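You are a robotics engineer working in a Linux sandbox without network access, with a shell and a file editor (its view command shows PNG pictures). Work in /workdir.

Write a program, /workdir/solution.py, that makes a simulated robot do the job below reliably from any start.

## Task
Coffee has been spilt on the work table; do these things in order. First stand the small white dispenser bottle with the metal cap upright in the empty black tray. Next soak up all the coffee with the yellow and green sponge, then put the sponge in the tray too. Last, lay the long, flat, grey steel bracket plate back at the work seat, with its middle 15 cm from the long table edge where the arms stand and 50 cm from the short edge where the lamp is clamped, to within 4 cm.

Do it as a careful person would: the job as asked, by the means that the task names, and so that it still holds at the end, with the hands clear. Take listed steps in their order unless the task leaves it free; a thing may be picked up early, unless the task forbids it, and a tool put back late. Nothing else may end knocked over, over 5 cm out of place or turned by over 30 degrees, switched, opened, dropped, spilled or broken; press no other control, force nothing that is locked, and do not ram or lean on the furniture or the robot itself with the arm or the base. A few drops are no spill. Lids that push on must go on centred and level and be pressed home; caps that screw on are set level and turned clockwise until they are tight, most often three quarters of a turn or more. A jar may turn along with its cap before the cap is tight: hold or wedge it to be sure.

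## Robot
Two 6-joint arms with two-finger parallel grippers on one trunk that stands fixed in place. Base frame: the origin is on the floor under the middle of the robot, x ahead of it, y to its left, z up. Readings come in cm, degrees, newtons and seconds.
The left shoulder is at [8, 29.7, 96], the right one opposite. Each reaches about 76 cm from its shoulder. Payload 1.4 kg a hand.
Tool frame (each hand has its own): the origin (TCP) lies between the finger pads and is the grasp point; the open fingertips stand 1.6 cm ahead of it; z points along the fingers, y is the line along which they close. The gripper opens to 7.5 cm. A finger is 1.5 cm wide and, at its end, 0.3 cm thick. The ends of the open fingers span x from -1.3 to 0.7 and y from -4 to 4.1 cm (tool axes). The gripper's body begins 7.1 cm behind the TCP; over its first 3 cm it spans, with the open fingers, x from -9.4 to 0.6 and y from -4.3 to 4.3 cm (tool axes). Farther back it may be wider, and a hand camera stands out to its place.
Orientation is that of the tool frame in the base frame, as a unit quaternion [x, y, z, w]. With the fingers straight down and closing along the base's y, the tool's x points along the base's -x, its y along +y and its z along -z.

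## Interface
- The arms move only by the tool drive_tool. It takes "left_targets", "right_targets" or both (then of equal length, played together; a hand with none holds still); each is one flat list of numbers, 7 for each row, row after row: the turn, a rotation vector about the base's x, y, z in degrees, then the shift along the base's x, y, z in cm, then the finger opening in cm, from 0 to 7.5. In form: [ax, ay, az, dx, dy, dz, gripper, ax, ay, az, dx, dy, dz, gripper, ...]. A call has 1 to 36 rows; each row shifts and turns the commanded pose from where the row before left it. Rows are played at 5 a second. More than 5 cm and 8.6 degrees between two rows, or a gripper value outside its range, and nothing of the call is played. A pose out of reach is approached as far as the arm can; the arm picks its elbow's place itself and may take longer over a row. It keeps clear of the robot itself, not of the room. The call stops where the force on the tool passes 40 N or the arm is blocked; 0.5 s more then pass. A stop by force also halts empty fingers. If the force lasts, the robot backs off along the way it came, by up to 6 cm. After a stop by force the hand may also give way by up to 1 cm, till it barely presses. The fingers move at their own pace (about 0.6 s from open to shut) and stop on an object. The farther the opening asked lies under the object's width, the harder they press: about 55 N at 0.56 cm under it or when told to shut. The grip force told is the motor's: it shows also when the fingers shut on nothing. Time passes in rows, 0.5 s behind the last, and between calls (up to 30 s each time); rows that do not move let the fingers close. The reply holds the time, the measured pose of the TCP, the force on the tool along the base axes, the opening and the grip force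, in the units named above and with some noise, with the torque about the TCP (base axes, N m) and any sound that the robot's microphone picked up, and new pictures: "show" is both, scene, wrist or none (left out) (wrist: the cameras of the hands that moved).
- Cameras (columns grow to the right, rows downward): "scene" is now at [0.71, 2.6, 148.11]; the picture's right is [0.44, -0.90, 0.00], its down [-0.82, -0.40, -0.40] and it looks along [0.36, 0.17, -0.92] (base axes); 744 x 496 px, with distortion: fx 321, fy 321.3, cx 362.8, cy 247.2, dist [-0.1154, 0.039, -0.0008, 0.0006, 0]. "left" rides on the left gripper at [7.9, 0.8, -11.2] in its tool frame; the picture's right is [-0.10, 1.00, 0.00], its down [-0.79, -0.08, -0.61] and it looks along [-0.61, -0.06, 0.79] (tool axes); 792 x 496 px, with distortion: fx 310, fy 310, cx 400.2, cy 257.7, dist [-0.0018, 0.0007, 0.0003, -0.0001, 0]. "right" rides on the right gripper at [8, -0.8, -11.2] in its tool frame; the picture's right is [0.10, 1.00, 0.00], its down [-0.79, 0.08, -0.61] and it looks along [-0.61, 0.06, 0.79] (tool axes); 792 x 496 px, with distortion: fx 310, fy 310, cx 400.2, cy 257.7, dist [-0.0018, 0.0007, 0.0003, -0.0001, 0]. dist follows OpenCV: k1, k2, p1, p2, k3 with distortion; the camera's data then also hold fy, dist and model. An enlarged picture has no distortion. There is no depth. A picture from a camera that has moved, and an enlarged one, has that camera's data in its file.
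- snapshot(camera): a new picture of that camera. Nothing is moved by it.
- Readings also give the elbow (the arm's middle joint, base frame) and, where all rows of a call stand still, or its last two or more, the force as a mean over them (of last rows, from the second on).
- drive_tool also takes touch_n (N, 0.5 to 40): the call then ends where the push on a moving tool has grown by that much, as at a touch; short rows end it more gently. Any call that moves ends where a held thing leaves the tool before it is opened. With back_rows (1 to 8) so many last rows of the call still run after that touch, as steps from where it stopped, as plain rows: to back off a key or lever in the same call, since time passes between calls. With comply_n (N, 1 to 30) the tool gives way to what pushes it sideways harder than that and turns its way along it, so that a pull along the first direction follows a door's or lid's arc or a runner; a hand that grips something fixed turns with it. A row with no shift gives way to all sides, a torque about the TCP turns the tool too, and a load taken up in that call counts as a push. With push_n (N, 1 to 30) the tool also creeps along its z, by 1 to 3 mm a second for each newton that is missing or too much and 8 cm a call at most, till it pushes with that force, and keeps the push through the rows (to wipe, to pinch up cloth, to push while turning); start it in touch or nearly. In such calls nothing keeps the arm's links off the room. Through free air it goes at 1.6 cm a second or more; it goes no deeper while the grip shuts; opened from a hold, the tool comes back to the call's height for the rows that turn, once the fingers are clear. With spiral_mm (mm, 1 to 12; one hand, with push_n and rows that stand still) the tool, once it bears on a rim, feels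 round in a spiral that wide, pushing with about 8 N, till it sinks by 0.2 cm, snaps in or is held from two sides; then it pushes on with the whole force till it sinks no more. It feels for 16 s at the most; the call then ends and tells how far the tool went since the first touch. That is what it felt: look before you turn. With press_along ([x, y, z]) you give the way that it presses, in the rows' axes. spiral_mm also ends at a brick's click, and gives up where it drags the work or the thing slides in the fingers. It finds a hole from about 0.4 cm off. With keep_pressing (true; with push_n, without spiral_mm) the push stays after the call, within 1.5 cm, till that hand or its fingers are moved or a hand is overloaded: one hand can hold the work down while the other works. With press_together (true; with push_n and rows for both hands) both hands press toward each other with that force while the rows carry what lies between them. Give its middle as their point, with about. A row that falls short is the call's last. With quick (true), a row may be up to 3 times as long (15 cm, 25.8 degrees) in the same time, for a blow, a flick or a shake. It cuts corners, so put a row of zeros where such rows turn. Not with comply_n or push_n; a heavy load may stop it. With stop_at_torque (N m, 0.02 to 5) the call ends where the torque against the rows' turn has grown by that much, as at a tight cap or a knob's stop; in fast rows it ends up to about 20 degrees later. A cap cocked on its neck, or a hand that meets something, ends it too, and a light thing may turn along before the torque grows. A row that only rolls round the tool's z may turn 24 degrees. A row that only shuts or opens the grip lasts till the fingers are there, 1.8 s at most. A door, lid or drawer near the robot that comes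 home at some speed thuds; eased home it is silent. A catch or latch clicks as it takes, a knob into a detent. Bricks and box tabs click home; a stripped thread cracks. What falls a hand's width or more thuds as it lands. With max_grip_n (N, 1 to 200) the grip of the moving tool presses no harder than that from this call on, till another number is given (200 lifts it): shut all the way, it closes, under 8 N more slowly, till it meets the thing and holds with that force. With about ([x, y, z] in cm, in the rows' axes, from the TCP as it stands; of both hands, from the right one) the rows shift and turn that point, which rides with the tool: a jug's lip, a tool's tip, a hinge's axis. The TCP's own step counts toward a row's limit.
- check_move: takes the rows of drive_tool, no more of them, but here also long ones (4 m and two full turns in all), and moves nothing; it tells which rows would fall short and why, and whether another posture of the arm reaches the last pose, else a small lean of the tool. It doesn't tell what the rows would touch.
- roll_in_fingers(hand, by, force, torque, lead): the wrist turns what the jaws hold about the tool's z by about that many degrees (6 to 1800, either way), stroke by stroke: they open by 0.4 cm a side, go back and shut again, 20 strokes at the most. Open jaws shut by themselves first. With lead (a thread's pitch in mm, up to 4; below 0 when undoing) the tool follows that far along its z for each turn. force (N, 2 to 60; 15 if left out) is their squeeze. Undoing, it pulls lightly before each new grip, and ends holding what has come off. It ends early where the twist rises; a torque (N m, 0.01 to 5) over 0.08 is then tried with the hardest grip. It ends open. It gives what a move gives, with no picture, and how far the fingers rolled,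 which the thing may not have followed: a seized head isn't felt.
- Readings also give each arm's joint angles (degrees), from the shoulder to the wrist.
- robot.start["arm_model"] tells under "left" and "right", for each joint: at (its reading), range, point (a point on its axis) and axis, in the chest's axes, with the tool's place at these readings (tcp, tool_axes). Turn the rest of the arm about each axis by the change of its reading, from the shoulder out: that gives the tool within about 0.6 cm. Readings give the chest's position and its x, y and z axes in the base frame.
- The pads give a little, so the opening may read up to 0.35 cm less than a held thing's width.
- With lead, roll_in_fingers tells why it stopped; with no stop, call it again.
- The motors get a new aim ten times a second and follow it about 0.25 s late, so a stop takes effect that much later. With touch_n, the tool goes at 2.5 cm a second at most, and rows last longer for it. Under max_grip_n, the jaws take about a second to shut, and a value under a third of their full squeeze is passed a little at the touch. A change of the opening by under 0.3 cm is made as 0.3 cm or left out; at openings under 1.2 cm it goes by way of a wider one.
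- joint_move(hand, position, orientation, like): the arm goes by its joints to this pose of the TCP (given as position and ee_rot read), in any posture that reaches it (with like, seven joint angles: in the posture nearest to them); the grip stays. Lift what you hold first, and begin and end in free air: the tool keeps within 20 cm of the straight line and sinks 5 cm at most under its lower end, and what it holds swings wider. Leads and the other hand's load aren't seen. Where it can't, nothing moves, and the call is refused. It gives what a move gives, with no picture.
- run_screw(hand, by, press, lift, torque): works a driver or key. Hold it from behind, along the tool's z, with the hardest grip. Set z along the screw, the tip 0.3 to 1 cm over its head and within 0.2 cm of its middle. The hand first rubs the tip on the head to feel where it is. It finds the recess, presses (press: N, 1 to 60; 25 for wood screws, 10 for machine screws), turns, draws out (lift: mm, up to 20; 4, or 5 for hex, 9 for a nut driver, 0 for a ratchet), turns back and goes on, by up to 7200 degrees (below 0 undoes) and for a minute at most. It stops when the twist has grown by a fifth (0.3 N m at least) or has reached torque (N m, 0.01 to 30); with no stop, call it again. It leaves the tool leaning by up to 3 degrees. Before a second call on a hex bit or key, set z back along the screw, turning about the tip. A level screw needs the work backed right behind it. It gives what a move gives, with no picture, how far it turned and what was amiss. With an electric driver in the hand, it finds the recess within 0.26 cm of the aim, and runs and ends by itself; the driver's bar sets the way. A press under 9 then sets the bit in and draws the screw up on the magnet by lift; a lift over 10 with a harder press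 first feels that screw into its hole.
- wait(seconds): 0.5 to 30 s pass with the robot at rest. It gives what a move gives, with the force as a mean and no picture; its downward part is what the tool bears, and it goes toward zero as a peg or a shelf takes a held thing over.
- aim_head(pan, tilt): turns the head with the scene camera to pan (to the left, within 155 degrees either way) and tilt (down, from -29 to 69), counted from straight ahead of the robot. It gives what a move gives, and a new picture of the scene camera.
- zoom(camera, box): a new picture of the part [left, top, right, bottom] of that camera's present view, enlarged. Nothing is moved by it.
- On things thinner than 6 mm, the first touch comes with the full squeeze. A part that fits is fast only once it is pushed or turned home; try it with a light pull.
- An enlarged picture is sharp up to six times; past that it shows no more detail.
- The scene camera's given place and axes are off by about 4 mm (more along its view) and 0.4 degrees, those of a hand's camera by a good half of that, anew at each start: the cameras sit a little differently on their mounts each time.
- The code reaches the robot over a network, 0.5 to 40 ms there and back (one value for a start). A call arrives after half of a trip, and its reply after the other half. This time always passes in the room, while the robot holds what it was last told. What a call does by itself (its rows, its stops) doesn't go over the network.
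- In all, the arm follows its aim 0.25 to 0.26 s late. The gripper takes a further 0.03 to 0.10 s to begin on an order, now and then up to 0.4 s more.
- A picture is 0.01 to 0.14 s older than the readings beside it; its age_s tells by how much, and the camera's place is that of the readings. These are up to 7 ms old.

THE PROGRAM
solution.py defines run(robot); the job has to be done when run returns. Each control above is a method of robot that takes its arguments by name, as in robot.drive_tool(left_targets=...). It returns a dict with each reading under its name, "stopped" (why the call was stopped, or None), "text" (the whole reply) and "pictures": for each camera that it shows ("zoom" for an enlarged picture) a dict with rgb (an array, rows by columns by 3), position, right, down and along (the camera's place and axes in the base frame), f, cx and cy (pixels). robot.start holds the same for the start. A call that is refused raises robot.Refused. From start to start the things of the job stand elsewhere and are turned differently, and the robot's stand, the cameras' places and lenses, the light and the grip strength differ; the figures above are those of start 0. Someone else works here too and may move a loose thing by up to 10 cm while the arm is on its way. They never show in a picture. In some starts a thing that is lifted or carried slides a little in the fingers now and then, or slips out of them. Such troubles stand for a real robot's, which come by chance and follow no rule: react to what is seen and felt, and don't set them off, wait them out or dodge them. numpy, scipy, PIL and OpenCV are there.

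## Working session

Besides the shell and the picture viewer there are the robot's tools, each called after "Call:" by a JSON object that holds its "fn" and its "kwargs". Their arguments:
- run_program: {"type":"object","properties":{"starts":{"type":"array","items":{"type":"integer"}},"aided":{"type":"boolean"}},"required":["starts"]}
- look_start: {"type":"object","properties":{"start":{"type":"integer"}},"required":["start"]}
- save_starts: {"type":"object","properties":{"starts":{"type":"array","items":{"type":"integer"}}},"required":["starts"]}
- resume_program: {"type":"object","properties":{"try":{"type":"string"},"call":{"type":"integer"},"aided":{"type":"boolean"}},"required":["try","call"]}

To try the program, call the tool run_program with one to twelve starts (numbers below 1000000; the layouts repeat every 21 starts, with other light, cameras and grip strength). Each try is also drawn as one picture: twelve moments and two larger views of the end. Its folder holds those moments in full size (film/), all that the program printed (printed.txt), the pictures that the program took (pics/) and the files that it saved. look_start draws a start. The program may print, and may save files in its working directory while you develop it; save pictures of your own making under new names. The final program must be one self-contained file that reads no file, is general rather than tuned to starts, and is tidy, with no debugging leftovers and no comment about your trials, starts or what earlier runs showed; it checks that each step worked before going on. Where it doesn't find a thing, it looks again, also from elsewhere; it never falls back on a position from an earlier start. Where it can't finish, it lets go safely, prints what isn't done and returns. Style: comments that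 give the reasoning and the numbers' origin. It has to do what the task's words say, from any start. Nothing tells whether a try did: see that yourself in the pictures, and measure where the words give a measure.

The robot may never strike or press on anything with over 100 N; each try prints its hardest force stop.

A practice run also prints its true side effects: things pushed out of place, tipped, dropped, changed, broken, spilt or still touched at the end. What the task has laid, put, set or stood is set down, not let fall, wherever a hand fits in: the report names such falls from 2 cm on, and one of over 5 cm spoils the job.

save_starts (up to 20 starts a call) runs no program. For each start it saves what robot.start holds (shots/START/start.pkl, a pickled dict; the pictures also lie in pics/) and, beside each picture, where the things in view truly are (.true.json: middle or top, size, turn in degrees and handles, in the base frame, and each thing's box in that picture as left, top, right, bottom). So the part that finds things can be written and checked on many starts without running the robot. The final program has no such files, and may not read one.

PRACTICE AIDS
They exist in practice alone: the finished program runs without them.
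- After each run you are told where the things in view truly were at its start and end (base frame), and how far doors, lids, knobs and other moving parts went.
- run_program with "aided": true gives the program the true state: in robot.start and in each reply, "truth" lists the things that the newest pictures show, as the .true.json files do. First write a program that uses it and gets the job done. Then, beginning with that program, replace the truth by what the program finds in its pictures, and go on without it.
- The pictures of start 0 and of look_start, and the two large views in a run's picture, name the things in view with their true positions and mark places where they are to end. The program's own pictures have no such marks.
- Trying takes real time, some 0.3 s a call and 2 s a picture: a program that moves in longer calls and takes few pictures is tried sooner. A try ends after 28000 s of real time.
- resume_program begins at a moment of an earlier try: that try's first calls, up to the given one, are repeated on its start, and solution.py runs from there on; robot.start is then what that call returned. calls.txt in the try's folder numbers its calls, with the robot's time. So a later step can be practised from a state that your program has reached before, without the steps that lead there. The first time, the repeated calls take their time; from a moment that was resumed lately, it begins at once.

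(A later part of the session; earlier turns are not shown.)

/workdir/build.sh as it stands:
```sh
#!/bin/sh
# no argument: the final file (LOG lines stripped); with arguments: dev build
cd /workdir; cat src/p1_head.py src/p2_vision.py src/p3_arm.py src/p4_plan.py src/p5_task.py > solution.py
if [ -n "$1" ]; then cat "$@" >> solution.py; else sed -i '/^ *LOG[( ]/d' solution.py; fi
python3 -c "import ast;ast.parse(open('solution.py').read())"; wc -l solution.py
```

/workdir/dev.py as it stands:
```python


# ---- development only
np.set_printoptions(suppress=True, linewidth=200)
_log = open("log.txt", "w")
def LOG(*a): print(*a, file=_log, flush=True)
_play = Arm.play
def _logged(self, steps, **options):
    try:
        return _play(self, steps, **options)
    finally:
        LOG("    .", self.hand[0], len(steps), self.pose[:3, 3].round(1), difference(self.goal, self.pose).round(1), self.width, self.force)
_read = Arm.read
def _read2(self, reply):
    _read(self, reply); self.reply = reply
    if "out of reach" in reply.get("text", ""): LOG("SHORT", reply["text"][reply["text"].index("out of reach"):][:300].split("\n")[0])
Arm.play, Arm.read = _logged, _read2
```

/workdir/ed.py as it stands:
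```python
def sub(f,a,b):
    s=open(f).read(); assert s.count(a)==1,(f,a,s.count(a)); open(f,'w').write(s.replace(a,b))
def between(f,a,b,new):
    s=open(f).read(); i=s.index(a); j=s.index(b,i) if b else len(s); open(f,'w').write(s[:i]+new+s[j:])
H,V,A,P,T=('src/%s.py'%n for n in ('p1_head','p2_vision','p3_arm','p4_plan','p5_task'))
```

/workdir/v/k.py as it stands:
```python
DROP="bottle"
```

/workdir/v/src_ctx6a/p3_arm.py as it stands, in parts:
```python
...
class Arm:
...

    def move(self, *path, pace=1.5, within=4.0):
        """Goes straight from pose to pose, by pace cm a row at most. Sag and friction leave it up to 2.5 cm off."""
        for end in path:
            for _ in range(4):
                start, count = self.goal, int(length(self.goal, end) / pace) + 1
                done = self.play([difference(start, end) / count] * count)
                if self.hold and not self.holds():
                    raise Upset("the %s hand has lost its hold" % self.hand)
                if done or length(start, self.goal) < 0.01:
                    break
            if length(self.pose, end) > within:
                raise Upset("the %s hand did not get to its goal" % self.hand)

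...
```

Call:
{"fn": "run_program", "kwargs": {"starts": [190,193,200], "aided": true}}

```text
start 190: the program ran to its end; ended at 124 s after 115 calls; force stops 0; side effects: none; picture: runs/025_start190/film.png
truly, at the start (base frame, cm): alcohol dispenser middle [50.0, -9.2, 79.6], turned 43.0 degrees; parts tray top [51.0, 15.8, 75.4], turned 100.0 degrees; sponge middle [56.6, 38.0, 76.6]; steel bracket middle [30.9, -11.2, 75.1], turned 73.0 degrees; stained table front top [30.0, 12.0, 75.0], turned -90.0 degrees; lamp switch middle [47.5, -28.6, 78.2], turned to 12.0 degrees (shut -12.0, open 12.0); pliers middle [34.9, 42.8, 75.8], turned -178.0 degrees; black parts tray middle [51.0, 15.8, 76.1], turned 100.0 degrees; keyboard flat lead middle [36.7, 54.6, 77.7], turned to -0.1 degrees (shut -25.0, open 150.0); keyboard flat lead end middle [42.0, 56.4, 78.3], turned to -0.0 degrees (shut -25.0, open 150.0)
truly, at the end (base frame, cm): alcohol dispenser middle [49.7, 8.6, 80.0], turned 14.0 degrees; parts tray top [51.0, 15.9, 75.4], turned 100.0 degrees; sponge middle [56.6, 38.0, 76.6]; steel bracket middle [30.9, -11.2, 75.1], turned 73.0 degrees; stained table front top [30.0, 12.0, 75.0], turned -90.0 degrees; keyboard flat lead middle [36.7, 54.6, 77.7], turned to -0.1 degrees (shut -25.0, open 150.0); keyboard flat lead end middle [42.0, 56.4, 78.3], turned to -0.0 degrees (shut -25.0, open 150.0); big flat screwdriver middle [36.3, 71.0, 77.0], turned 65.0 degrees; laptop top case middle [37.1, 69.0, 75.6], turned -90.0 degrees; new laptop keyboard middle [40.2, 69.3, 75.6], turned -90.0 degrees; silicone repair mat middle [45.7, 68.3, 75.4], turned -90.0 degrees; steel pry tool middle [50.4, 65.6, 75.4], turned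 -92.0 degrees; pliers middle [34.9, 42.8, 75.8], turned -178.0 degrees; black plastic strip middle [52.2, 71.8, 75.7], turned -106.0 degrees; tweezers arm middle [57.0, 60.4, 76.1], turned to -0.0 degrees (shut 0.0, open 3.0); steel tweezers middle [57.0, 59.9, 75.6], turned -94.0 degrees
truly, parts that move: lamp switch turns from -12 (shut) to 12 (open) degrees: 12 at the start, 12 to 12 on the way, 12 at the end; keyboard flat lead turns from -25 (shut) to 150 (open) degrees: -0.1 at the start, -0.1 to -0.1 on the way, -0.1 at the end; keyboard flat lead end turns from -25 (shut) to 150 (open) degrees: -0 at the start, -0 to -0 on the way, -0 at the end; tweezers arm turns from 0 (shut) to 3 (open) degrees: -0 at the start, -0 to -0 on the way, -0 at the end; kitchen scale tare button slides from 0 (shut) to 2 (open) mm: -0 at the start, -0 to -0 on the way, -0 at the end
Beginning the step again: the left hand has lost its hold
ok

start 193: the program ran to its end; ended at 134 s after 127 calls; force stops 0; side effects: none; picture: runs/025_start193/film.png
truly, at the start (base frame, cm): alcohol dispenser middle [54.6, -15.0, 79.6], turned -48.0 degrees; parts tray top [52.8, 4.5, 75.4], turned 85.0 degrees; sponge middle [41.6, 28.2, 76.6]; steel bracket middle [33.8, -9.2, 75.1], turned 15.0 degrees; stained table front top [35.0, 12.0, 75.0], turned -90.0 degrees; black parts tray middle [52.8, 4.5, 76.1], turned 85.0 degrees; pliers middle [39.9, 42.8, 75.8], turned -178.0 degrees; lamp switch middle [52.5, -28.6, 78.2], turned to 12.0 degrees (shut -12.0, open 12.0); insulating tape middle [71.7, 17.0, 75.9], turned -90.0 degrees; keyboard flat lead middle [41.7, 54.6, 77.7], turned to -0.1 degrees (shut -25.0, open 150.0); keyboard flat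 lead end middle [47.0, 56.4, 78.3], turned to -0.0 degrees (shut -25.0, open 150.0); torch middle [73.7, 5.0, 77.2], turned -90.0 degrees
truly, at the end (base frame, cm): alcohol dispenser middle [51.8, -1.0, 80.0], turned -96.0 degrees; parts tray top [52.8, 4.5, 75.4], turned 85.0 degrees; sponge middle [41.6, 28.2, 76.6]; steel bracket middle [33.8, -9.2, 75.1], turned 15.0 degrees; stained table front top [35.0, 12.0, 75.0], turned -90.0 degrees; big flat screwdriver middle [41.3, 71.0, 77.0], turned 65.0 degrees; keyboard flat lead middle [41.7, 54.6, 77.7], turned to -0.1 degrees (shut -25.0, open 150.0); keyboard flat lead end middle [47.0, 56.4, 78.3], turned to -0.0 degrees (shut -25.0, open 150.0); laptop top case middle [42.1, 69.0, 75.6], turned -90.0 degrees; new laptop keyboard middle [45.2, 69.3, 75.6], turned -90.0 degrees; pliers middle [39.9, 42.8, 75.8], turned -178.0 degrees; silicone repair mat middle [50.7, 68.3, 75.4], turned -90.0 degrees; steel pry tool middle [55.4, 65.6, 75.4], turned -92.0 degrees; black plastic strip middle [57.2, 71.8, 75.7], turned -106.0 degrees; plastic chip middle [59.5, 66.6, 75.3], turned -82.0 degrees; tweezers arm middle [62.0, 60.4, 76.1], turned to -0.0 degrees (shut 0.0, open 3.0)
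truly, parts that move: lamp switch turns from -12 (shut) to 12 (open) degrees: 12 at the start, 12 to 12 on the way, 12 at the end; keyboard flat lead turns from -25 (shut) to 150 (open) degrees: -0.1 at the start, -0.1 to -0.1 on the way, -0.1 at the end; keyboard flat lead end turns from -25 (shut) to 150 (open) degrees: -0 at the start, -0 to -0 on the way, -0 at the end; tweezers arm turns from 0 (shut) to 3 (open) degrees: -0 at the start, -0 to -0 on the way, -0 at the end
Beginning the step again: the right hand has lost its hold
ok

start 200: the program ran to its end; ended at 247 s after 237 calls; force stops 0; side effects: none; picture: runs/025_start200/film.png
truly, at the start (base frame, cm): alcohol dispenser middle [62.9, -16.0, 79.6], turned -73.0 degrees; parts tray top [57.8, 12.1, 75.4], turned 76.0 degrees; sponge middle [62.0, 34.2, 76.6]; steel bracket middle [47.6, -7.9, 75.1], turned -74.0 degrees; stained table front top [35.0, 12.0, 75.0], turned -90.0 degrees; pliers middle [39.9, 42.8, 75.8], turned -178.0 degrees; lamp switch middle [52.5, -28.5, 78.2], turned to 12.0 degrees (shut -12.0, open 12.0); black parts tray middle [57.8, 12.1, 76.1], turned 76.0 degrees; keyboard flat lead middle [41.7, 54.7, 77.7], turned to -0.1 degrees (shut -25.0, open 150.0); keyboard flat lead end middle [47.0, 56.5, 78.3], turned to -0.0 degrees (shut -25.0, open 150.0); insulating tape middle [75.0, 23.7, 75.9], turned -90.0 degrees; small screwdriver middle [66.1, 55.5, 76.7], turned 84.0 degrees
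truly, at the end (base frame, cm): alcohol dispenser middle [53.4, 5.6, 80.0], turned -107.0 degrees; parts tray top [57.8, 12.1, 75.4], turned 76.0 degrees; sponge middle [62.0, 34.2, 76.6]; steel bracket middle [47.6, -7.9, 75.1], turned -74.0 degrees; stained table front top [35.0, 12.0, 75.0], turned -90.0 degrees; keyboard flat lead middle [41.7, 54.7, 77.7], turned to -0.1 degrees (shut -25.0, open 150.0); big flat screwdriver middle [41.3, 71.0, 77.0], turned 65.0 degrees; keyboard flat lead end middle [47.0, 56.5, 78.3], turned to -0.0 degrees (shut -25.0, open 150.0); laptop top case middle [42.1, 69.0, 75.6], turned -90.0 degrees; new laptop keyboard middle [45.2, 69.3, 75.6], turned -90.0 degrees; pliers middle [39.9, 42.8, 75.8], turned -178.0 degrees; silicone repair mat middle [50.7, 68.3, 75.4], turned -90.0 degrees; steel pry tool middle [55.4, 65.6, 75.4], turned -92.0 degrees; black plastic strip middle [57.2, 71.9, 75.7], turned -106.0 degrees; plastic chip middle [59.4, 66.6, 75.3], turned -82.0 degrees; tweezers arm middle [62.0, 60.4, 76.1], turned to -0.0 degrees (shut 0.0, open 3.0)
truly, parts that move: lamp switch turns from -12 (shut) to 12 (open) degrees: 12 at the start, 12 to 12 on the way, 12 at the end; keyboard flat lead turns from -25 (shut) to 150 (open) degrees: -0.1 at the start, -0.1 to -0.1 on the way, -0.1 at the end; keyboard flat lead end turns from -25 (shut) to 150 (open) degrees: -0 at the start, -0 to -0 on the way, -0 at the end; tweezers arm turns from 0 (shut) to 3 (open) degrees: -0 at the start, -0 to -0 on the way, -0 at the end
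Beginning the step again: the bottle is no longer where it was
Beginning the step again: the right hand did not get to its goal
Beginning the step again: the right hand did not get to its goal
Beginning the step again: the right hand did not get to its goal
Beginning the step again: the left hand has lost its hold
ok
```

```bash
cd /workdir && for s in 190 193 200; do echo == $s; grep -v '^    \.' runs/025_start$s/log.txt | grep -v '^  fit' | cut -c1-110; done
```

```text
== 190
seat [34.1 14.6]
found lamp [ 50.3 -32.3  74.6] 0
found bottle [49.6 -9.4 75.3] 42
found tray [51.3 15.6 74.4] 100
found sponge [56.  37.4 75.4] 77
found bracket [ 30.6 -11.5  75.2] 164
take bottle left 45
  sight -0.11 [ 2.3  3.  -1.5  0.3  1.  -1.1]
  off 9.0 1.09
  sight -0.09 [-1.2 -0.6  0.4  0.6 -0.3  0.1]
  off 6.0 0.3
  sight -0.12 [ 0.2 -0.1  0.7 -0.1  0.4  0.1]
  off 6.0 0.11
  sight -0.11 [-0.   0.  -0.5 -0.1 -0.2  0. ]
  off 4.6 -0.25
  sight -0.24 [ 0.1 -0.  -0.6  0.1 -0.2  0. ]
  off 0.0 -0.08
  at [ 0.18 -0.09 -0.41  0.   -0.12 -0.02]
  bias [0.6 0.4]
  sight None [ 0.1 -0.2 -0.4  0.2 -0.2 -0. ]
carry bottle [52.3  9.7 75.4] 10
INJECT bottle -2.0 [51.8  0.6 83.8]
UPSET the left hand has lost its hold
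  tumbled bottle scene 0.83 23
found bottle [50.4  0.7 76.8] 18
found tray [51.2 15.7 74.4] 100
found sponge [55.9 37.4 75.5] 77
found bracket [ 30.6 -11.5  75.2] 164
take bottle right 45
  sight 0.03 [ 0.   2.2 -3.6  0.9  0.9  1.2]
  off 9.0 1.12
  sight 0.02 [ 0.4 -1.2 -1.7  0.   0.2 -0.2]
  off 6.0 0.06
  sight 0.1 [ 0.4 -0.4  0.5 -0.1  0.1  0. ]
  off 4.6 0.19
  sight None [ 0.3  0.1  2.1 -0.2  0.2 -0. ]
  off 0.0 0.14
  at [ 0.14  0.41  2.43 -0.22  0.16 -0.11]
  bias [0.4 1. ]
  sight None [ 0.2  0.2 -0.1  0.  -0.  -0.1]
carry bottle [49.9  9.3 75.4] 10
  tray [-0.   0.2 -0.  -0.5 -0.2 -0.1]
  sight None [-0.   0.  -0.  -0.  -0.   0.1]
  lowered 75.75 3.3 [0.8, 1.4, 6.1]
found bottle [49.4  8.3 75.6] 14
found tray [51.3 15.7 74.4] 100
found sponge [55.9 37.4 75.5] 77
found bracket [ 30.6 -11.5  75.2] 164
== 193
seat [38.9 15.2]
found lamp [ 54.6 -31.3  75. ] 0
found bottle [ 54.2 -14.9  75.1] 42
found tray [53.   4.5 74.6] 85
found sponge [41.6 28.3 75.1] 10
found bracket [33.6 -8.9 75. ] 106
take bottle right 45
  sight None [ 1.1  0.5 -2.1  0.6  0.4  0.4]
  off 9.0 -0.24
  sight None [ 0.3  0.2  1.5 -0.   0.2 -0.1]
  off 6.0 0.17
  sight -0.01 [ 0.  -0.5 -2.1 -0.  -0.1 -0. ]
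  off 4.6 -0.01
  sight None [0.3 0.3 0.8 0.2 0.3 0. ]
  off 0.0 0.19
  at [ 0.28  0.72  0.74  0.09  0.32 -0.01]
  bias [0.5 0.5]
  sight None [-0.8  0.2  0.5  0.1 -0.2 -0.2]
carry bottle [50.  -1.3 75.4] 85
INJECT bottle 1.9 [52.4 -6.3 85. ]
UPSET the right hand has lost its hold
  tumbled bottle scene 0.75 88
found bottle [53.3 -4.  78.5] 162
found tray [53.   4.4 74.6] 85
found sponge [41.5 28.3 75.2] 10
found bracket [33.6 -8.9 75. ] 106
take bottle left 50
  sight None [-2.6 -3.  -1.   0.6  0.1  0.3]
  off 9.0 -0.67
  sight None [-0.   0.   0.3  0.1  0.1 -0. ]
  off 7.9 -0.42
  sight None [-0.1  0.  -0.3 -0.  -0.1  0. ]
  off 4.9 -0.12
  sight None [-0. -0. -0.  0. -0. -0.]
  off 3.5 -0.0
  sight None [-0.  -0.   0.2  0.1  0.1 -0. ]
  off 0.0 -0.03
  at [ 0.01 -0.01  0.18  0.05  0.08 -0.09]
  bias [0.6 0.1]
  sight None [ 5.1 -5.8  0.6  0.5  0.  -0.1]
carry bottle [52.5 -1.5 75.4] -5
  tray [ 0.  -0.  -0.9 -0.  -0.2 -0. ]
  sight None [ 0.3  0.6 -0.9  0.3 -0.1 -0.1]
  lowered 75.13 2.9 [-1.1, 1.8, 5.7]
found bottle [51.5 -0.9 75.6] -6
found tray [53.   4.5 74.6] 85
found sponge [41.6 28.3 75.1] 10
found bracket [33.6 -8.9 75. ] 106
== 200
seat [39.4 14.8]
found lamp [ 55.2 -31.8  74.9] 0
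found bottle [ 62.7 -16.1  75.3] 18
found tray [57.8 11.5 74.9] 76
found sponge [61.6 33.6 75.1] 117
found bracket [47.8 -8.2 74.8] 17
take bottle right 45
  sight 0.03 False
UPSET the bottle is no longer where it was
found bottle [ 68.4 -11.9  75.2] 15
found tray [57.9 11.4 74.9] 76
found sponge [61.6 33.6 75.1] 117
found bracket [47.8 -8.2 74.8] 17
take bottle right 50
  sight 0.03 [ 2.4 -0.7 -2.5  0.6  0.8  0.2]
  off 9.0 0.26
  sight -0.02 [-0.7  1.2 -1.5 -0.5 -0.4  0.1]
  off 5.8 -0.15
  sight 0.02 [ 0.2  0.1  2.   0.   0.2 -0.1]
  off 4.4 0.27
  sight -0.12 [-0.5 -0.2 -3.6  0.4 -0.3  0.1]
  off 0.0 -0.51
  at [-0.51 -0.23 -3.69  0.43 -0.42  0.04]
  bias [0.4 0.2]
UPSET the right hand did not get to its goal
UPSET the right hand did not get to its goal
UPSET the right hand did not get to its goal
  sight None False
  sight None False
carry bottle [36.4 -3.2 75. ] 30
  sight None False
  sight None False
  lowered 70.4 2.3 [-2.0, -1.5, 4.2]
found bottle [35.3 -4.4 75.2] 34
found tray [57.8 11.4 74.9] 76
found sponge [61.6 33.6 75.1] 117
found bracket [47.8 -8.2 74.9] 17
take bottle left 35
  sight -0.09 [ 2.2 -0.8 -1.5  0.6  0.6 -0.1]
  off 9.0 0.71
  sight -0.12 [ 0.2 -0.1  0.1  0.  -0.1 -0. ]
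  off 6.9 0.07
  sight -0.09 [ 0.   0.1 -0.7 -0.3 -0.1  0. ]
  off 5.5 -0.39
  sight -0.26 [ 0.1 -0.2  0.6 -0.1 -0.2 -0. ]
  off 0.0 -0.08
  at [ 0.23 -0.29  0.91 -0.06 -0.08  0.09]
  bias [0.2 0.1]
  sight None [-0.3  0.3 -0.7  0.1 -0.   0. ]
carry bottle [56.8 17.8 75.4] 76
INJECT bottle -0.1 [48.   8.1 84.4]
UPSET the left hand has lost its hold
  tumbled bottle scene 0.74 93
found bottle [45.1  8.6 78.6] -22
found tray [57.9 11.5 74.8] 77
found sponge [61.6 33.6 75.1] 117
found bracket [47.8 -8.2 74.8] 17
take bottle right 55
  sight None [ 4.6  3.8 -1.3  0.2  0.3 -0.3]
  off 9.0 -0.5
  sight None [-0.2  0.4 -0.3 -0.  -0.1  0.1]
  off 7.7 0.0
  sight None [-0.1 -0.  -0.  -0.  -0.  -0.1]
  off 4.7 0.09
  sight None [-0.   0.   0.2 -0.   0.   0. ]
  off 3.3 0.08
  sight None [-0.   0.  -0.2  0.  -0.   0. ]
  off 0.0 0.05
  at [-0.14 -0.22 -0.39 -0.04 -0.05  0.16]
  bias [0.1 0.1]
  sight None [-5.9  0.1 -1.3  0.1  0.   0.1]
carry bottle [54.   6.2 75.4] 77
  tray [-0.   0.3 -0.7  0.1  0.1 -0. ]
  sight None [-1.7  0.4  0.  -0.2  0.1 -0. ]
  lowered 75.88 3.5 [-1.4, -1.3, 6.2]
found bottle [53.3  5.3 75.5] 72
found tray [57.9 11.4 74.8] 76
found sponge [61.6 33.6 75.1] 117
found bracket [47.8 -8.1 74.9] 17
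```

View /workdir/runs/025_start190/film.png

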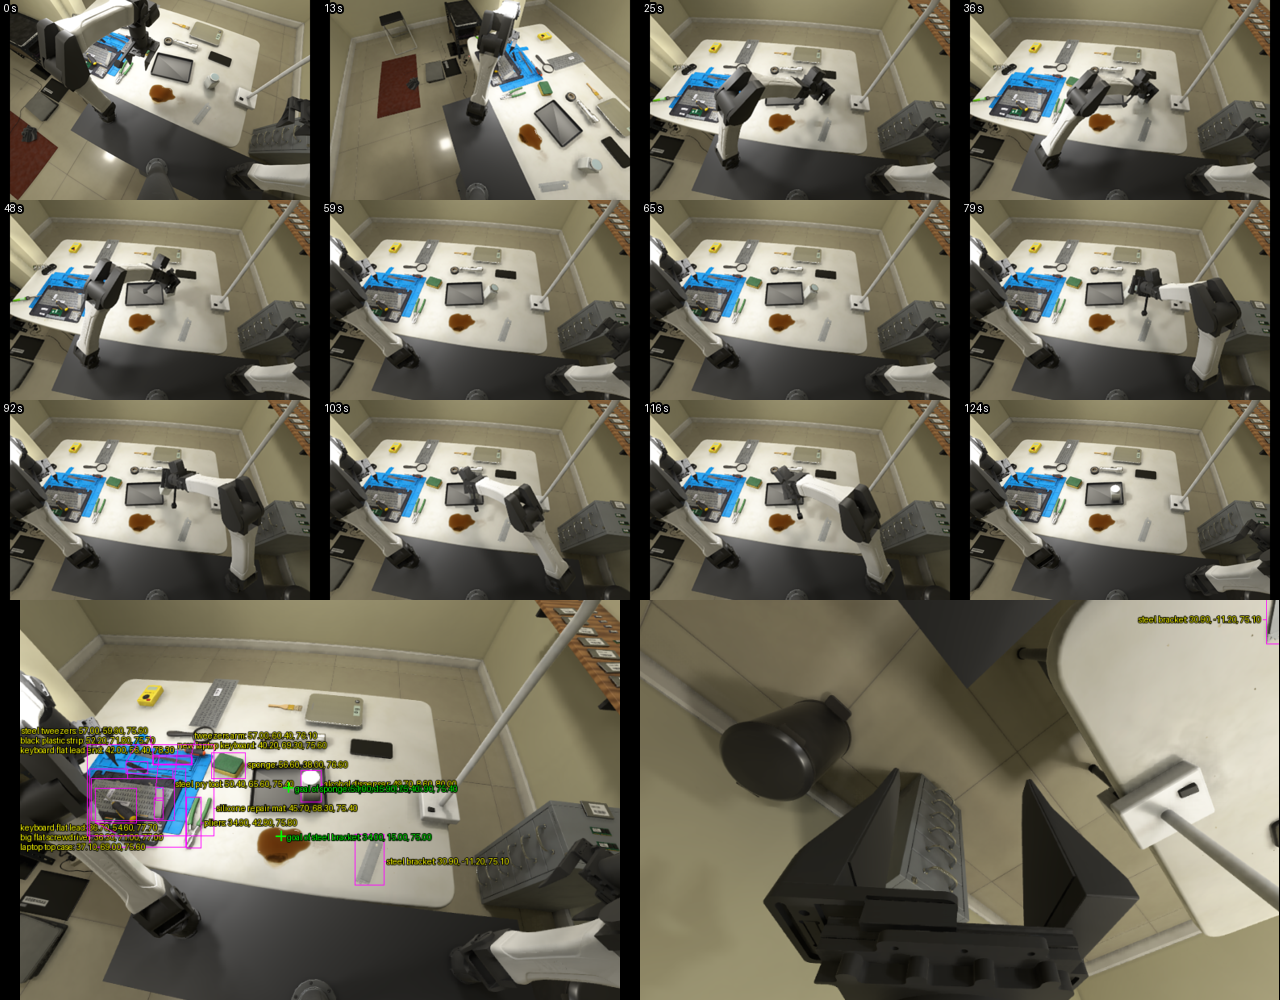

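```bash
cd /workdir && awk '/take bottle right 50/{f=1} f{print} /found bottle \[35/{exit}' runs/025_start200/log.txt | grep -v '^  fit' | cut -c1-200 | head -90
```

```text
take bottle right 50
    . r 4 [ 26.6 -38.5  94.6] [ 0.2 -0.6  0.6  0.1  0.6 -0.3] 7.51 [-4.4, 1.9, -2.7]
    . r 1 [ 26.6 -38.5  94.7] [ 0.2 -0.7  0.6  0.1  0.6 -0.3] 7.51 [-4.0, 0.9, -1.6]
    . r 15 [ 61.7 -13.6  86. ] [ 0.  -0.1  0.3 -0.   0.1  0.2] 7.51 [-2.6, -2.3, 0.7]
    . r 1 [ 61.7 -13.6  86. ] [ 0.  -0.1  0.3 -0.   0.1  0.2] 7.51 [-5.5, -2.0, -0.3]
  sight 0.03 [ 2.4 -0.7 -2.5  0.6  0.8  0.2]
  off 9.0 0.26
    . r 4 [ 64.8 -12.2  84.2] [-0.  -0.6  1.3  0.2  0.3  0.3] 7.51 [-6.6, -2.7, 1.7]
    . r 1 [ 64.9 -12.4  84.2] [-0.  -0.8  0.   0.4  0.1  0.3] 7.51 [0.6, -1.0, 1.4]
    . r 1 [ 64.7 -12.4  83.9] [ 0.3 -0.1 -0.4  0.2  0.1  0. ] 7.51 [1.3, 0.2, 1.1]
    . r 1 [ 64.5 -12.5  83.6] [-0.1  0.4 -0.2 -0.1 -0.1 -0.3] 7.51 [2.9, -0.5, 1.4]
    . r 1 [ 64.4 -12.6  83.5] [-0.1  0.6 -0.1 -0.2 -0.1 -0.4] 7.51 [5.6, 1.8, -0.3]
    . r 1 [ 64.4 -12.4  83.5] [-0.1  0.5 -0.1 -0.2 -0.  -0.4] 7.51 [2.1, 1.1, -0.4]
    . r 1 [ 64.5 -12.6  83.6] [-0.1  0.3 -0.1 -0.1 -0.1 -0.3] 7.51 [-1.1, 0.0, -1.3]
  sight -0.02 [-0.7  1.2 -1.5 -0.5 -0.4  0.1]
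  off 5.8 -0.15
    . r 2 [ 65.6 -12.2  84.3] [ 0.5 -1.3  0.4  0.3  0.2  1.1] 7.51 [-9.2, -3.7, 1.4]
    . r 2 [ 65.4 -12.5  83.3] [-0.2 -0.1  0.1  0.1 -0.1  0.1] 7.51 [-2.1, -1.1, 2.0]
  sight 0.02 [ 0.2  0.1  2.   0.   0.2 -0.1]
  off 4.4 0.27
    . r 5 [ 68.4 -11.4  80.2] [-0.1  0.5 -0.5 -0.2  0.1 -0.1] 7.51 [-10.1, -3.1, 1.4]
    . r 1 [ 68.5 -11.4  80.3] [-0.   0.1  0.1 -0.1  0.1  0. ] 7.51 [-5.3, -0.7, 0.9]
  sight -0.12 [-0.5 -0.2 -3.6  0.4 -0.3  0.1]
  off 0.0 -0.51
  at [-0.51 -0.23 -3.69  0.43 -0.42  0.04]
    . r 3 [ 68.6 -11.5  80.3] [-0.3  0.   0.2  0.   0.   0. ] 5.59 [-4.6, -0.4, 2.0]
  bias [0.4 0.2]
    . r 7 [ 67.3 -11.9  80.7] [-1.2  4.2  0.2 -1.3 -0.4 -3.8] 5.59 [-1.1, 0.2, -4.1]
UPSET the right hand did not get to its goal
    . r 3 [ 67.3 -11.9  80.7] [-1.2  4.2  0.2 -1.3 -0.4 -3.8] 5.59 [-0.8, 1.0, -4.2]
    . r 3 [ 67.4 -11.9  82.2] [-1.4  4.3  0.3 -1.2 -0.4 -3.8] 5.59 [-1.3, -0.3, -4.6]
UPSET the right hand did not get to its goal
    . r 3 [ 67.4 -11.9  82.3] [-1.3  4.1  0.3 -1.2 -0.4 -3.7] 5.59 [-0.6, 0.1, -4.1]
    . r 3 [ 67.5 -11.8  83.6] [-1.4  4.3  0.3 -1.2 -0.3 -3.9] 5.59 [-0.2, 0.5, -4.8]
UPSET the right hand did not get to its goal
    . r 3 [ 67.5 -11.8  83.6] [-1.4  4.3  0.3 -1.1 -0.3 -3.9] 5.59 [0.3, 1.0, -3.8]
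    . r 3 [ 67.5 -11.9  85.2] [-1.2  4.3  0.2 -1.1 -0.4 -3.8] 5.59 [9.4, 2.8, -4.6]
    . r 6 [ 68.6 -11.4  88.9] [-0.4  0.7  0.4  0.   0.1 -0.1] 5.59 [-1.5, -0.6, -3.8]
  sight None False
  sight None False
carry bottle [36.4 -3.2 75. ] 30
    . r 3 [ 65.6 -10.8  89.5] [-0.2  0.2 -0.1  0.2 -0.2  0.5] 5.59 [7.9, 2.7, -1.7]
    . r 3 [ 62.3 -10.   89.4] [-0.2  0.2 -0.2  0.2 -0.2  0.4] 5.59 [9.1, 3.0, -1.7]
    . r 3 [59.1 -9.3 89.3] [-0.1 -0.   0.1  0.3 -0.3  0.3] 5.59 [7.0, 2.6, -2.5]
    . r 3 [55.7 -8.3 89.2] [-0.1  0.1  0.   0.2 -0.2  0.2] 5.59 [9.3, 3.6, -2.0]
    . r 3 [52.5 -7.4 89.3] [-0.1 -0.1  0.3  0.2 -0.1  0.3] 5.59 [-0.6, -0.3, -2.9]
    . r 3 [49.3 -6.7 89.2] [-0.  -0.1  0.1  0.2 -0.2  0.2] 5.59 [4.4, 1.7, -2.9]
    . r 3 [46.1 -5.9 89.2] [ 0.1 -0.4  0.5  0.3 -0.3  0.2] 5.59 [5.1, 2.7, -3.0]
    . r 3 [42.9 -5.2 89.1] [-0.1 -0.2  0.6  0.3 -0.4  0.1] 5.59 [5.3, 2.5, -2.6]
    . r 3 [39.6 -4.2 89.2] [-0.3 -0.7  0.5  0.3 -0.2  0.2] 5.59 [5.2, 4.5, -3.0]
    . r 3 [36.4 -3.5 89.2] [-0.1 -0.6  0.7  0.4 -0.3  0.2] 5.59 [1.7, 0.0, -1.0]
  sight None False
  sight None False
    . r 1 [36.4 -3.5 89.2] [-0.1 -0.6  0.7  0.  -0.5  0.2] 5.59 [-1.6, -2.9, -3.1]
    . r 1 [36.4 -3.  89.2] [ 0.1 -0.6 -0.   0.  -0.   0.2] 5.59 [-2.8, -3.8, -1.6]
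    . r 1 [36.5 -2.9 88.8] [-0.1 -0.3  0.   0.1  0.1  0.2] 5.59 [-1.3, -1.8, -1.6]
    . r 1 [36.5 -2.8 88.8] [ 0.4 -0.1 -0.1  0.1  0.2  0.6] 5.59 [-0.4, -1.4, 1.8]
    . r 1 [36.5 -2.8 88.6] [ 0.3 -0.2 -0.1  0.1  0.2  0.7] 5.59 [0.0, -0.7, 0.4]
    . r 1 [36.4 -3.  88.1] [-0.   0.2 -0.2 -0.   0.   0.7] 5.59 [2.1, -0.2, -0.2]
    . r 1 [36.5 -3.  87.8] [-0.1  0.  -0.   0.1  0.   0.8] 5.59 [2.8, 1.8, -0.5]
    . r 1 [36.4 -3.1 87.3] [ 0.   0.1  0.   0.  -0.1  0.7] 5.59 [0.3, 0.9, 2.0]
    . r 1 [36.4 -2.9 86.9] [ 0.  -0.   0.2 -0.   0.   0.7] 5.59 [-0.1, -0.4, 0.9]
    . r 1 [36.4 -2.9 86.6] [ 0.1 -0.1  0.2  0.   0.1  0.8] 5.59 [-0.7, 0.2, 0.3]
    . r 1 [36.3 -3.  86.2] [ 0.  -0.1  0.1 -0.1 -0.1  0.8] 5.59 [0.5, -0.2, 0.5]
    . r 1 [36.2 -3.1 85.5] [-0.5  0.5  0.1 -0.2 -0.1  0.5] 5.59 [-1.2, -1.0, -0.6]
    . r 1 [36.6 -2.8 85.5] [ 0.5 -0.4 -0.1  0.2  0.2  0.9] 5.59 [0.3, -0.9, 0.4]
    . r 1 [36.4 -3.1 85. ] [ 0.3  0.  -0.1  0.  -0.1  0.8] 5.59 [-1.6, -0.2, -1.8]
    . r 1 [36.3 -3.  84.5] [-0.2  0.3  0.1 -0.1  0.   0.7] 5.59 [-1.7, -2.2, -0.1]
    . r 1 [36.5 -3.  84.1] [-0.1  0.2 -0.   0.1  0.   0.7] 5.59 [0.2, -1.2, 0.3]
    . r 1 [36.5 -2.9 83.8] [ 0.  -0.3 -0.   0.1  0.1  0.8] 5.59 [-0.1, 0.8, 2.1]
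    . r 1 [36.4 -3.  83.5] [-0.  -0.1 -0.   0.  -0.   0.9] 5.59 [1.4, -0.3, 0.2]
    . r 1 [36.4 -3.  82.9] [-0.  -0.1 -0.  -0.  -0.   0.7] 5.59 [1.0, 0.3, 0.9]
    . r 1 [36.4 -3.  82.6] [-0.1 -0.1 -0.2  0.  -0.   0.8] 5.59 [-0.8, -0.3, 1.5]
    . r 1 [36.4 -3.  82.1] [-0.1 -0.1 -0.2  0.  -0.   0.7] 5.59 [0.5, 0.4, 0.4]
    . r 1 [36.3 -3.  81.8] [ 0.2  0.4  0.4 -0.1  0.   0.8] 5.59 [1.3, -0.1, 1.5]
    . r 1 [36.4 -3.  81.4] [ 0.1 -0.1  0.   0.   0.   0.8] 5.59 [-1.1, -0.2, 0.9]
    . r 1 [36.4 -2.9 81. ] [ 0.1 -0.2  0.   0.   0.1  0.8] 5.59 [0.0, 0.8, 0.0]
    . r 1 [36.4 -3.  80.6] [-0.   0.  -0.1 -0.  -0.   0.8] 5.59 [0.3, -0.6, 0.3]
    . r 1 [36.4 -2.9 80.3] [ 0.  -0.1 -0.1  0.   0.1  0.9] 5.59 [0.7, 0.1, -1.3]
    . r 1 [36.6 -2.8 80.2] [ 0.6 -0.4 -0.1  0.2  0.2  1.2] 5.59 [-1.2, -0.6, 3.0]
    . r 1 [36.7 -2.7 80.3] [ 0.9 -0.9 -0.   0.3  0.3  1.7] 5.59 [-0.2, 0.1, 2.3]
    . r 1 [36.7 -2.7 80.3] [ 0.9 -0.9 -0.   0.3  0.3  2.1] 5.59 [-1.2, 0.2, 2.7]
    . r 1 [36.8 -2.7 80.2] [ 0.9 -0.9 -0.   0.3  0.3  2.4] 5.59 [-0.8, -0.7, 3.0]
    . r 1 [36.7 -2.7 80.2] [ 0.8 -0.9  0.1  0.3  0.3  2.8] 5.59 [-1.2, 0.4, 4.7]
    . r 1 [36.7 -2.7 80.2] [ 0.8 -0.8  0.   0.3  0.3  3.2] 5.59 [-2.0, -1.5, 4.2]
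  lowered 70.4 2.3 [-2.0, -1.5, 4.2]
    . r 2 [35.6 -3.9 80.4] [-2.2  2.5 -0.1 -0.9 -0.9  1.1] 5.59 [0.3, 1.6, -5.2]
    . r 3 [35.4 -4.  80.4] [-2.7  2.9  0.  -1.  -1.1  1. ] 7.48 [-0.8, 0.6, -1.7]
    . r 11 [29.4 -8.5 88. ] [-2.5  2.3 -0.1 -0.6 -0.8  1.4] 7.48 [3.0, -1.0, -2.8]
    . r 7 [ 30.8 -27.8  92. ] [-0.9  3.4  0.3 -1.  -0.9  1.2] 7.48 [-2.8, 2.1, -2.1]
```

```bash
cd /workdir && python3 - <<'E'
from ed import *
sub(A,'''    def move(self, *path, pace=1.5, within=4.0):
        """Goes straight from pose to pose, by pace cm a row at most. Sag and friction leave it up to 2.5 cm off."""
''','''    def move(self, *path, pace=1.5, within=6.0):
        """Goes straight from pose to pose, by pace cm a row at most.

        Sag and friction leave it up to 2.5 cm off, and up to 4.5 when it rises at full stretch.
        """
''')
E
echo 'DROP="sponge"' > v/k.py; ./build.sh dev.py rim.py v/k.py
```

```text
1536 solution.py
```

Call:
{"fn": "run_program", "kwargs": {"starts": [190,193,207], "aided": true}}

```text
start 190: the program ran to its end; ended at 104 s after 105 calls; force stops 0; side effects: none; picture: runs/026_start190/film.png
truly, at the start (base frame, cm): alcohol dispenser middle [50.0, -9.2, 79.6], turned 43.0 degrees; parts tray top [51.0, 15.8, 75.4], turned 100.0 degrees; sponge middle [56.6, 38.0, 76.6]; steel bracket middle [30.9, -11.2, 75.1], turned 73.0 degrees; stained table front top [30.0, 12.0, 75.0], turned -90.0 degrees; lamp switch middle [47.5, -28.6, 78.2], turned to 12.0 degrees (shut -12.0, open 12.0); pliers middle [34.9, 42.8, 75.8], turned -178.0 degrees; black parts tray middle [51.0, 15.8, 76.1], turned 100.0 degrees; keyboard flat lead middle [36.7, 54.6, 77.7], turned to -0.1 degrees (shut -25.0, open 150.0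); keyboard flat lead end middle [42.0, 56.4, 78.3], turned to -0.0 degrees (shut -25.0, open 150.0)
truly, at the end (base frame, cm): alcohol dispenser middle [50.0, -9.2, 79.6], turned 43.0 degrees; parts tray top [51.0, 15.8, 75.4], turned 100.0 degrees; sponge middle [51.6, 17.7, 77.0]; steel bracket middle [30.9, -11.2, 75.1], turned 73.0 degrees; stained table front top [30.0, 12.0, 75.0], turned -90.0 degrees; keyboard flat lead middle [36.7, 54.6, 77.7], turned to -0.1 degrees (shut -25.0, open 150.0); big flat screwdriver middle [36.3, 71.0, 77.0], turned 65.0 degrees; keyboard flat lead end middle [42.0, 56.4, 78.3], turned to -0.0 degrees (shut -25.0, open 150.0); laptop top case middle [37.1, 69.0, 75.6], turned -90.0 degrees; new laptop keyboard middle [40.2, 69.3, 75.6], turned -90.0 degrees; silicone repair mat middle [45.7, 68.3, 75.4], turned -90.0 degrees; steel pry tool middle [50.4, 65.6, 75.4], turned -92.0 degrees; pliers middle [34.9, 42.8, 75.8], turned -178.0 degrees; black plastic strip middle [52.2, 71.8, 75.7], turned -106.0 degrees; tweezers arm middle [57.0, 60.4, 76.1], turned to -0.0 degrees (shut 0.0, open 3.0); steel tweezers middle [57.0, 59.9, 75.6], turned -94.0 degrees
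truly, parts that move: lamp switch turns from -12 (shut) to 12 (open) degrees: 12 at the start, 12 to 12 on the way, 12 at the end; keyboard flat lead turns from -25 (shut) to 150 (open) degrees: -0.1 at the start, -0.1 to -0.1 on the way, -0.1 at the end; keyboard flat lead end turns from -25 (shut) to 150 (open) degrees: -0 at the start, -0 to -0 on the way, -0 at the end; tweezers arm turns from 0 (shut) to 3 (open) degrees: -0 at the start, -0 to -0 on the way, -0 at the end
Beginning the step again: the left hand has lost its hold
ok

start 193: the program ran to its end; ended at 53 s after 48 calls; force stops 0; side effects: none; picture: runs/026_start193/film.png
truly, at the start (base frame, cm): alcohol dispenser middle [54.6, -15.0, 79.6], turned -48.0 degrees; parts tray top [52.8, 4.5, 75.4], turned 85.0 degrees; sponge middle [41.6, 28.2, 76.6]; steel bracket middle [33.8, -9.2, 75.1], turned 15.0 degrees; stained table front top [35.0, 12.0, 75.0], turned -90.0 degrees; black parts tray middle [52.8, 4.5, 76.1], turned 85.0 degrees; pliers middle [39.9, 42.8, 75.8], turned -178.0 degrees; lamp switch middle [52.5, -28.6, 78.2], turned to 12.0 degrees (shut -12.0, open 12.0); insulating tape middle [71.7, 17.0, 75.9], turned -90.0 degrees; keyboard flat lead middle [41.7, 54.6, 77.7], turned to -0.1 degrees (shut -25.0, open 150.0); keyboard flat lead end middle [47.0, 56.4, 78.3], turned to -0.0 degrees (shut -25.0, open 150.0); torch middle [73.7, 5.0, 77.2], turned -90.0 degrees
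truly, at the end (base frame, cm): alcohol dispenser middle [54.6, -15.0, 79.6], turned -48.0 degrees; parts tray top [52.8, 4.5, 75.4], turned 85.0 degrees; sponge middle [50.3, 11.7, 77.0]; steel bracket middle [33.8, -9.2, 75.1], turned 15.0 degrees; stained table front top [35.0, 12.0, 75.0], turned -90.0 degrees; keyboard flat lead middle [41.7, 54.6, 77.7], turned to -0.1 degrees (shut -25.0, open 150.0); big flat screwdriver middle [41.3, 71.0, 77.0], turned 65.0 degrees; keyboard flat lead end middle [47.0, 56.4, 78.3], turned to -0.0 degrees (shut -25.0, open 150.0); laptop top case middle [42.1, 69.0, 75.6], turned -90.0 degrees; new laptop keyboard middle [45.2, 69.3, 75.6], turned -90.0 degrees; pliers middle [39.9, 42.8, 75.8], turned -178.0 degrees; silicone repair mat middle [50.7, 68.3, 75.4], turned -90.0 degrees; steel pry tool middle [55.4, 65.6, 75.4], turned -92.0 degrees; black plastic strip middle [57.2, 71.8, 75.7], turned -106.0 degrees; plastic chip middle [59.5, 66.6, 75.3], turned -82.0 degrees; tweezers arm middle [62.0, 60.4, 76.1], turned to -0.0 degrees (shut 0.0, open 3.0)
truly, parts that move: lamp switch turns from -12 (shut) to 12 (open) degrees: 12 at the start, 12 to 12 on the way, 12 at the end; keyboard flat lead turns from -25 (shut) to 150 (open) degrees: -0.1 at the start, -0.1 to -0.1 on the way, -0.1 at the end; keyboard flat lead end turns from -25 (shut) to 150 (open) degrees: -0 at the start, -0 to -0 on the way, -0 at the end; tweezers arm turns from 0 (shut) to 3 (open) degrees: -0 at the start, -0 to -0 on the way, -0 at the end
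Beginning the step again: the left hand has lost its hold
FAILED no hand has room to take the sponge

start 207: the program ran to its end; ended at 114 s after 110 calls; force stops 0; side effects: none; picture: runs/026_start207/film.png
truly, at the start (base frame, cm): alcohol dispenser middle [39.0, -1.0, 79.6], turned 175.0 degrees; parts tray top [51.7, 15.1, 75.4], turned -168.0 degrees; sponge middle [49.4, 36.7, 76.6]; steel bracket middle [25.4, 1.0, 75.1], turned -132.0 degrees; stained table front top [30.0, 17.0, 75.0], turned -90.0 degrees; lamp switch middle [47.5, -23.6, 78.2], turned to 12.0 degrees (shut -12.0, open 12.0); pliers middle [34.9, 47.8, 75.8], turned -178.0 degrees; black parts tray middle [51.7, 15.1, 76.1], turned -168.0 degrees; keyboard flat lead middle [36.7, 59.6, 77.7], turned to -0.1 degrees (shut -25.0, open 150.0); keyboard flat lead end middle [42.0, 61.4, 78.3], turned to -0.0 degrees (shut -25.0, open 150.0)
truly, at the end (base frame, cm): alcohol dispenser middle [39.0, -1.0, 79.6], turned 175.0 degrees; parts tray top [51.7, 15.1, 75.4], turned -168.0 degrees; sponge middle [49.7, 15.4, 77.0]; steel bracket middle [25.4, 1.0, 75.1], turned -132.0 degrees; stained table front top [30.0, 17.0, 75.0], turned -90.0 degrees; keyboard flat lead middle [36.7, 59.6, 77.7], turned to -0.1 degrees (shut -25.0, open 150.0); keyboard flat lead end middle [42.0, 61.4, 78.3], turned to -0.0 degrees (shut -25.0, open 150.0); big flat screwdriver middle [36.3, 76.0, 77.0], turned 65.0 degrees; pliers middle [34.9, 47.8, 75.8], turned -178.0 degrees; laptop top case middle [37.1, 74.0, 75.6], turned -90.0 degrees; new laptop keyboard middle [40.2, 74.3, 75.6], turned -90.0 degrees; steel pry tool middle [50.4, 70.6, 75.4], turned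 -92.0 degrees; silicone repair mat middle [45.7, 73.3, 75.4], turned -90.0 degrees; tweezers arm middle [57.1, 65.4, 76.1], turned to -0.0 degrees (shut 0.0, open 3.0); steel tweezers middle [57.0, 64.9, 75.6], turned -94.0 degrees; black plastic strip middle [52.2, 76.8, 75.7], turned -106.0 degrees
truly, parts that move: lamp switch turns from -12 (shut) to 12 (open) degrees: 12 at the start, 12 to 12 on the way, 12 at the end; keyboard flat lead turns from -25 (shut) to 150 (open) degrees: -0.1 at the start, -0.1 to -0.1 on the way, -0.1 at the end; keyboard flat lead end turns from -25 (shut) to 150 (open) degrees: -0 at the start, -0 to -0 on the way, -0 at the end; tweezers arm turns from 0 (shut) to 3 (open) degrees: -0 at the start, -0 to -0 on the way, -0 at the end
Beginning the step again: the left hand has lost its hold
ok
```

```bash
cd /workdir && for s in 190 193 207; do echo == $s; grep -v '^    \.' runs/026_start$s/log.txt | grep -v '^  fit' | awk '/INJECT/{f=1} f' | cut -c1-110; done
```

```text
== 190
INJECT sponge -2.0 [55.  30.7 81.3]
UPSET the left hand has lost its hold
  tumbled sponge scene 0.98 25
found sponge [54.1 29.2 76.9] -144
found tray [51.3 15.6 74.4] 100
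found bottle [49.6 -9.4 75.3] 43
found bracket [ 30.6 -11.5  75.2] 164
take sponge left 20
  sight -0.13 [-0.3  4.1 -1.3 -0.  -0.  -1.1]
  off 9.0 0.32
  sight None [ 0.1 -0.4  0.2  0.2  0.1  0.1]
  off 6.6 -0.1
  sight -0.13 [-0.2 -0.1 -0.3  0.1  0.1  0.1]
  off 3.6 -0.06
  sight -0.15 [-0.   0.  -0.   0.1  0.   0. ]
  off 2.2 -0.1
  sight None [-0.  -0.1  0.   0.1  0.   0. ]
  off 0.0 -0.12
  at [-0.12 -0.12 -0.43  0.14 -0.02  0.04]
  bias [0.4 0.2]
carry sponge [50.9 17.6 75.4] -170
  tray [-0.1 -0.1  0.2 -0.1 -0.1 -0.6]
  lowered 75.63 0.7 [-3.7, 1.4, 5.3]
found sponge [51.8 17.5 74.9] 11
found tray [51.4 15.6 74.4] 100
found bottle [49.6 -9.4 75.3] 43
found bracket [ 30.6 -11.5  75.2] 164
== 193
INJECT sponge 1.9 [49.  15.4 81.8]
UPSET the left hand has lost its hold
found sponge [50.3 11.7 75.2] 170
found tray [53.   4.4 74.7] 85
found bottle [ 54.2 -14.9  75.1] 43
found bracket [33.6 -8.9 75. ] 106
== 207
INJECT sponge -0.9 [49.4 25.4 81.6]
UPSET the left hand has lost its hold
  tumbled sponge scene 0.96 20
found sponge [47.8 25.4 76.6] 168
found tray [50.8 15.4 74.6] 13
found bottle [38.1 -0.8 75.3] -4
found bracket [24.8  1.  75. ] -40
take sponge left 10
  sight None [-1.2 -2.5 -1.8  1.9 -0.3 -0.4]
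  off 9.0 0.17
  sight None [-0.  -0.  -0.  -0.1 -0.1  0. ]
  off 6.4 -0.18
  sight -0.12 [ 0.1 -0.1  0.2 -0.1  0.  -0.1]
  off 3.4 0.03
  sight -0.14 [ 0.  -0.2  0.1  0.  -0.   0.1]
  off 2.0 -0.04
  sight None [ 0.  -0.1  0.2 -0.1  0.1 -0. ]
  off 0.0 -0.09
  at [-0.03  0.1   0.16 -0.22 -0.04 -0.03]
  bias [ 1.2 -0.2]
carry sponge [48.9 15.  75.4] 178
  tray [ 0.1  0.1  0.2  0.  -0.1 -0.4]
  lowered 75.68 0.9 [-1.3, -0.1, 6.2]
found sponge [48.8 15.6 75.2] -4
found tray [51.  15.4 74.5] 13
found bottle [38.1 -0.9 75.2] -4
found bracket [24.8  1.  75. ] -40
```

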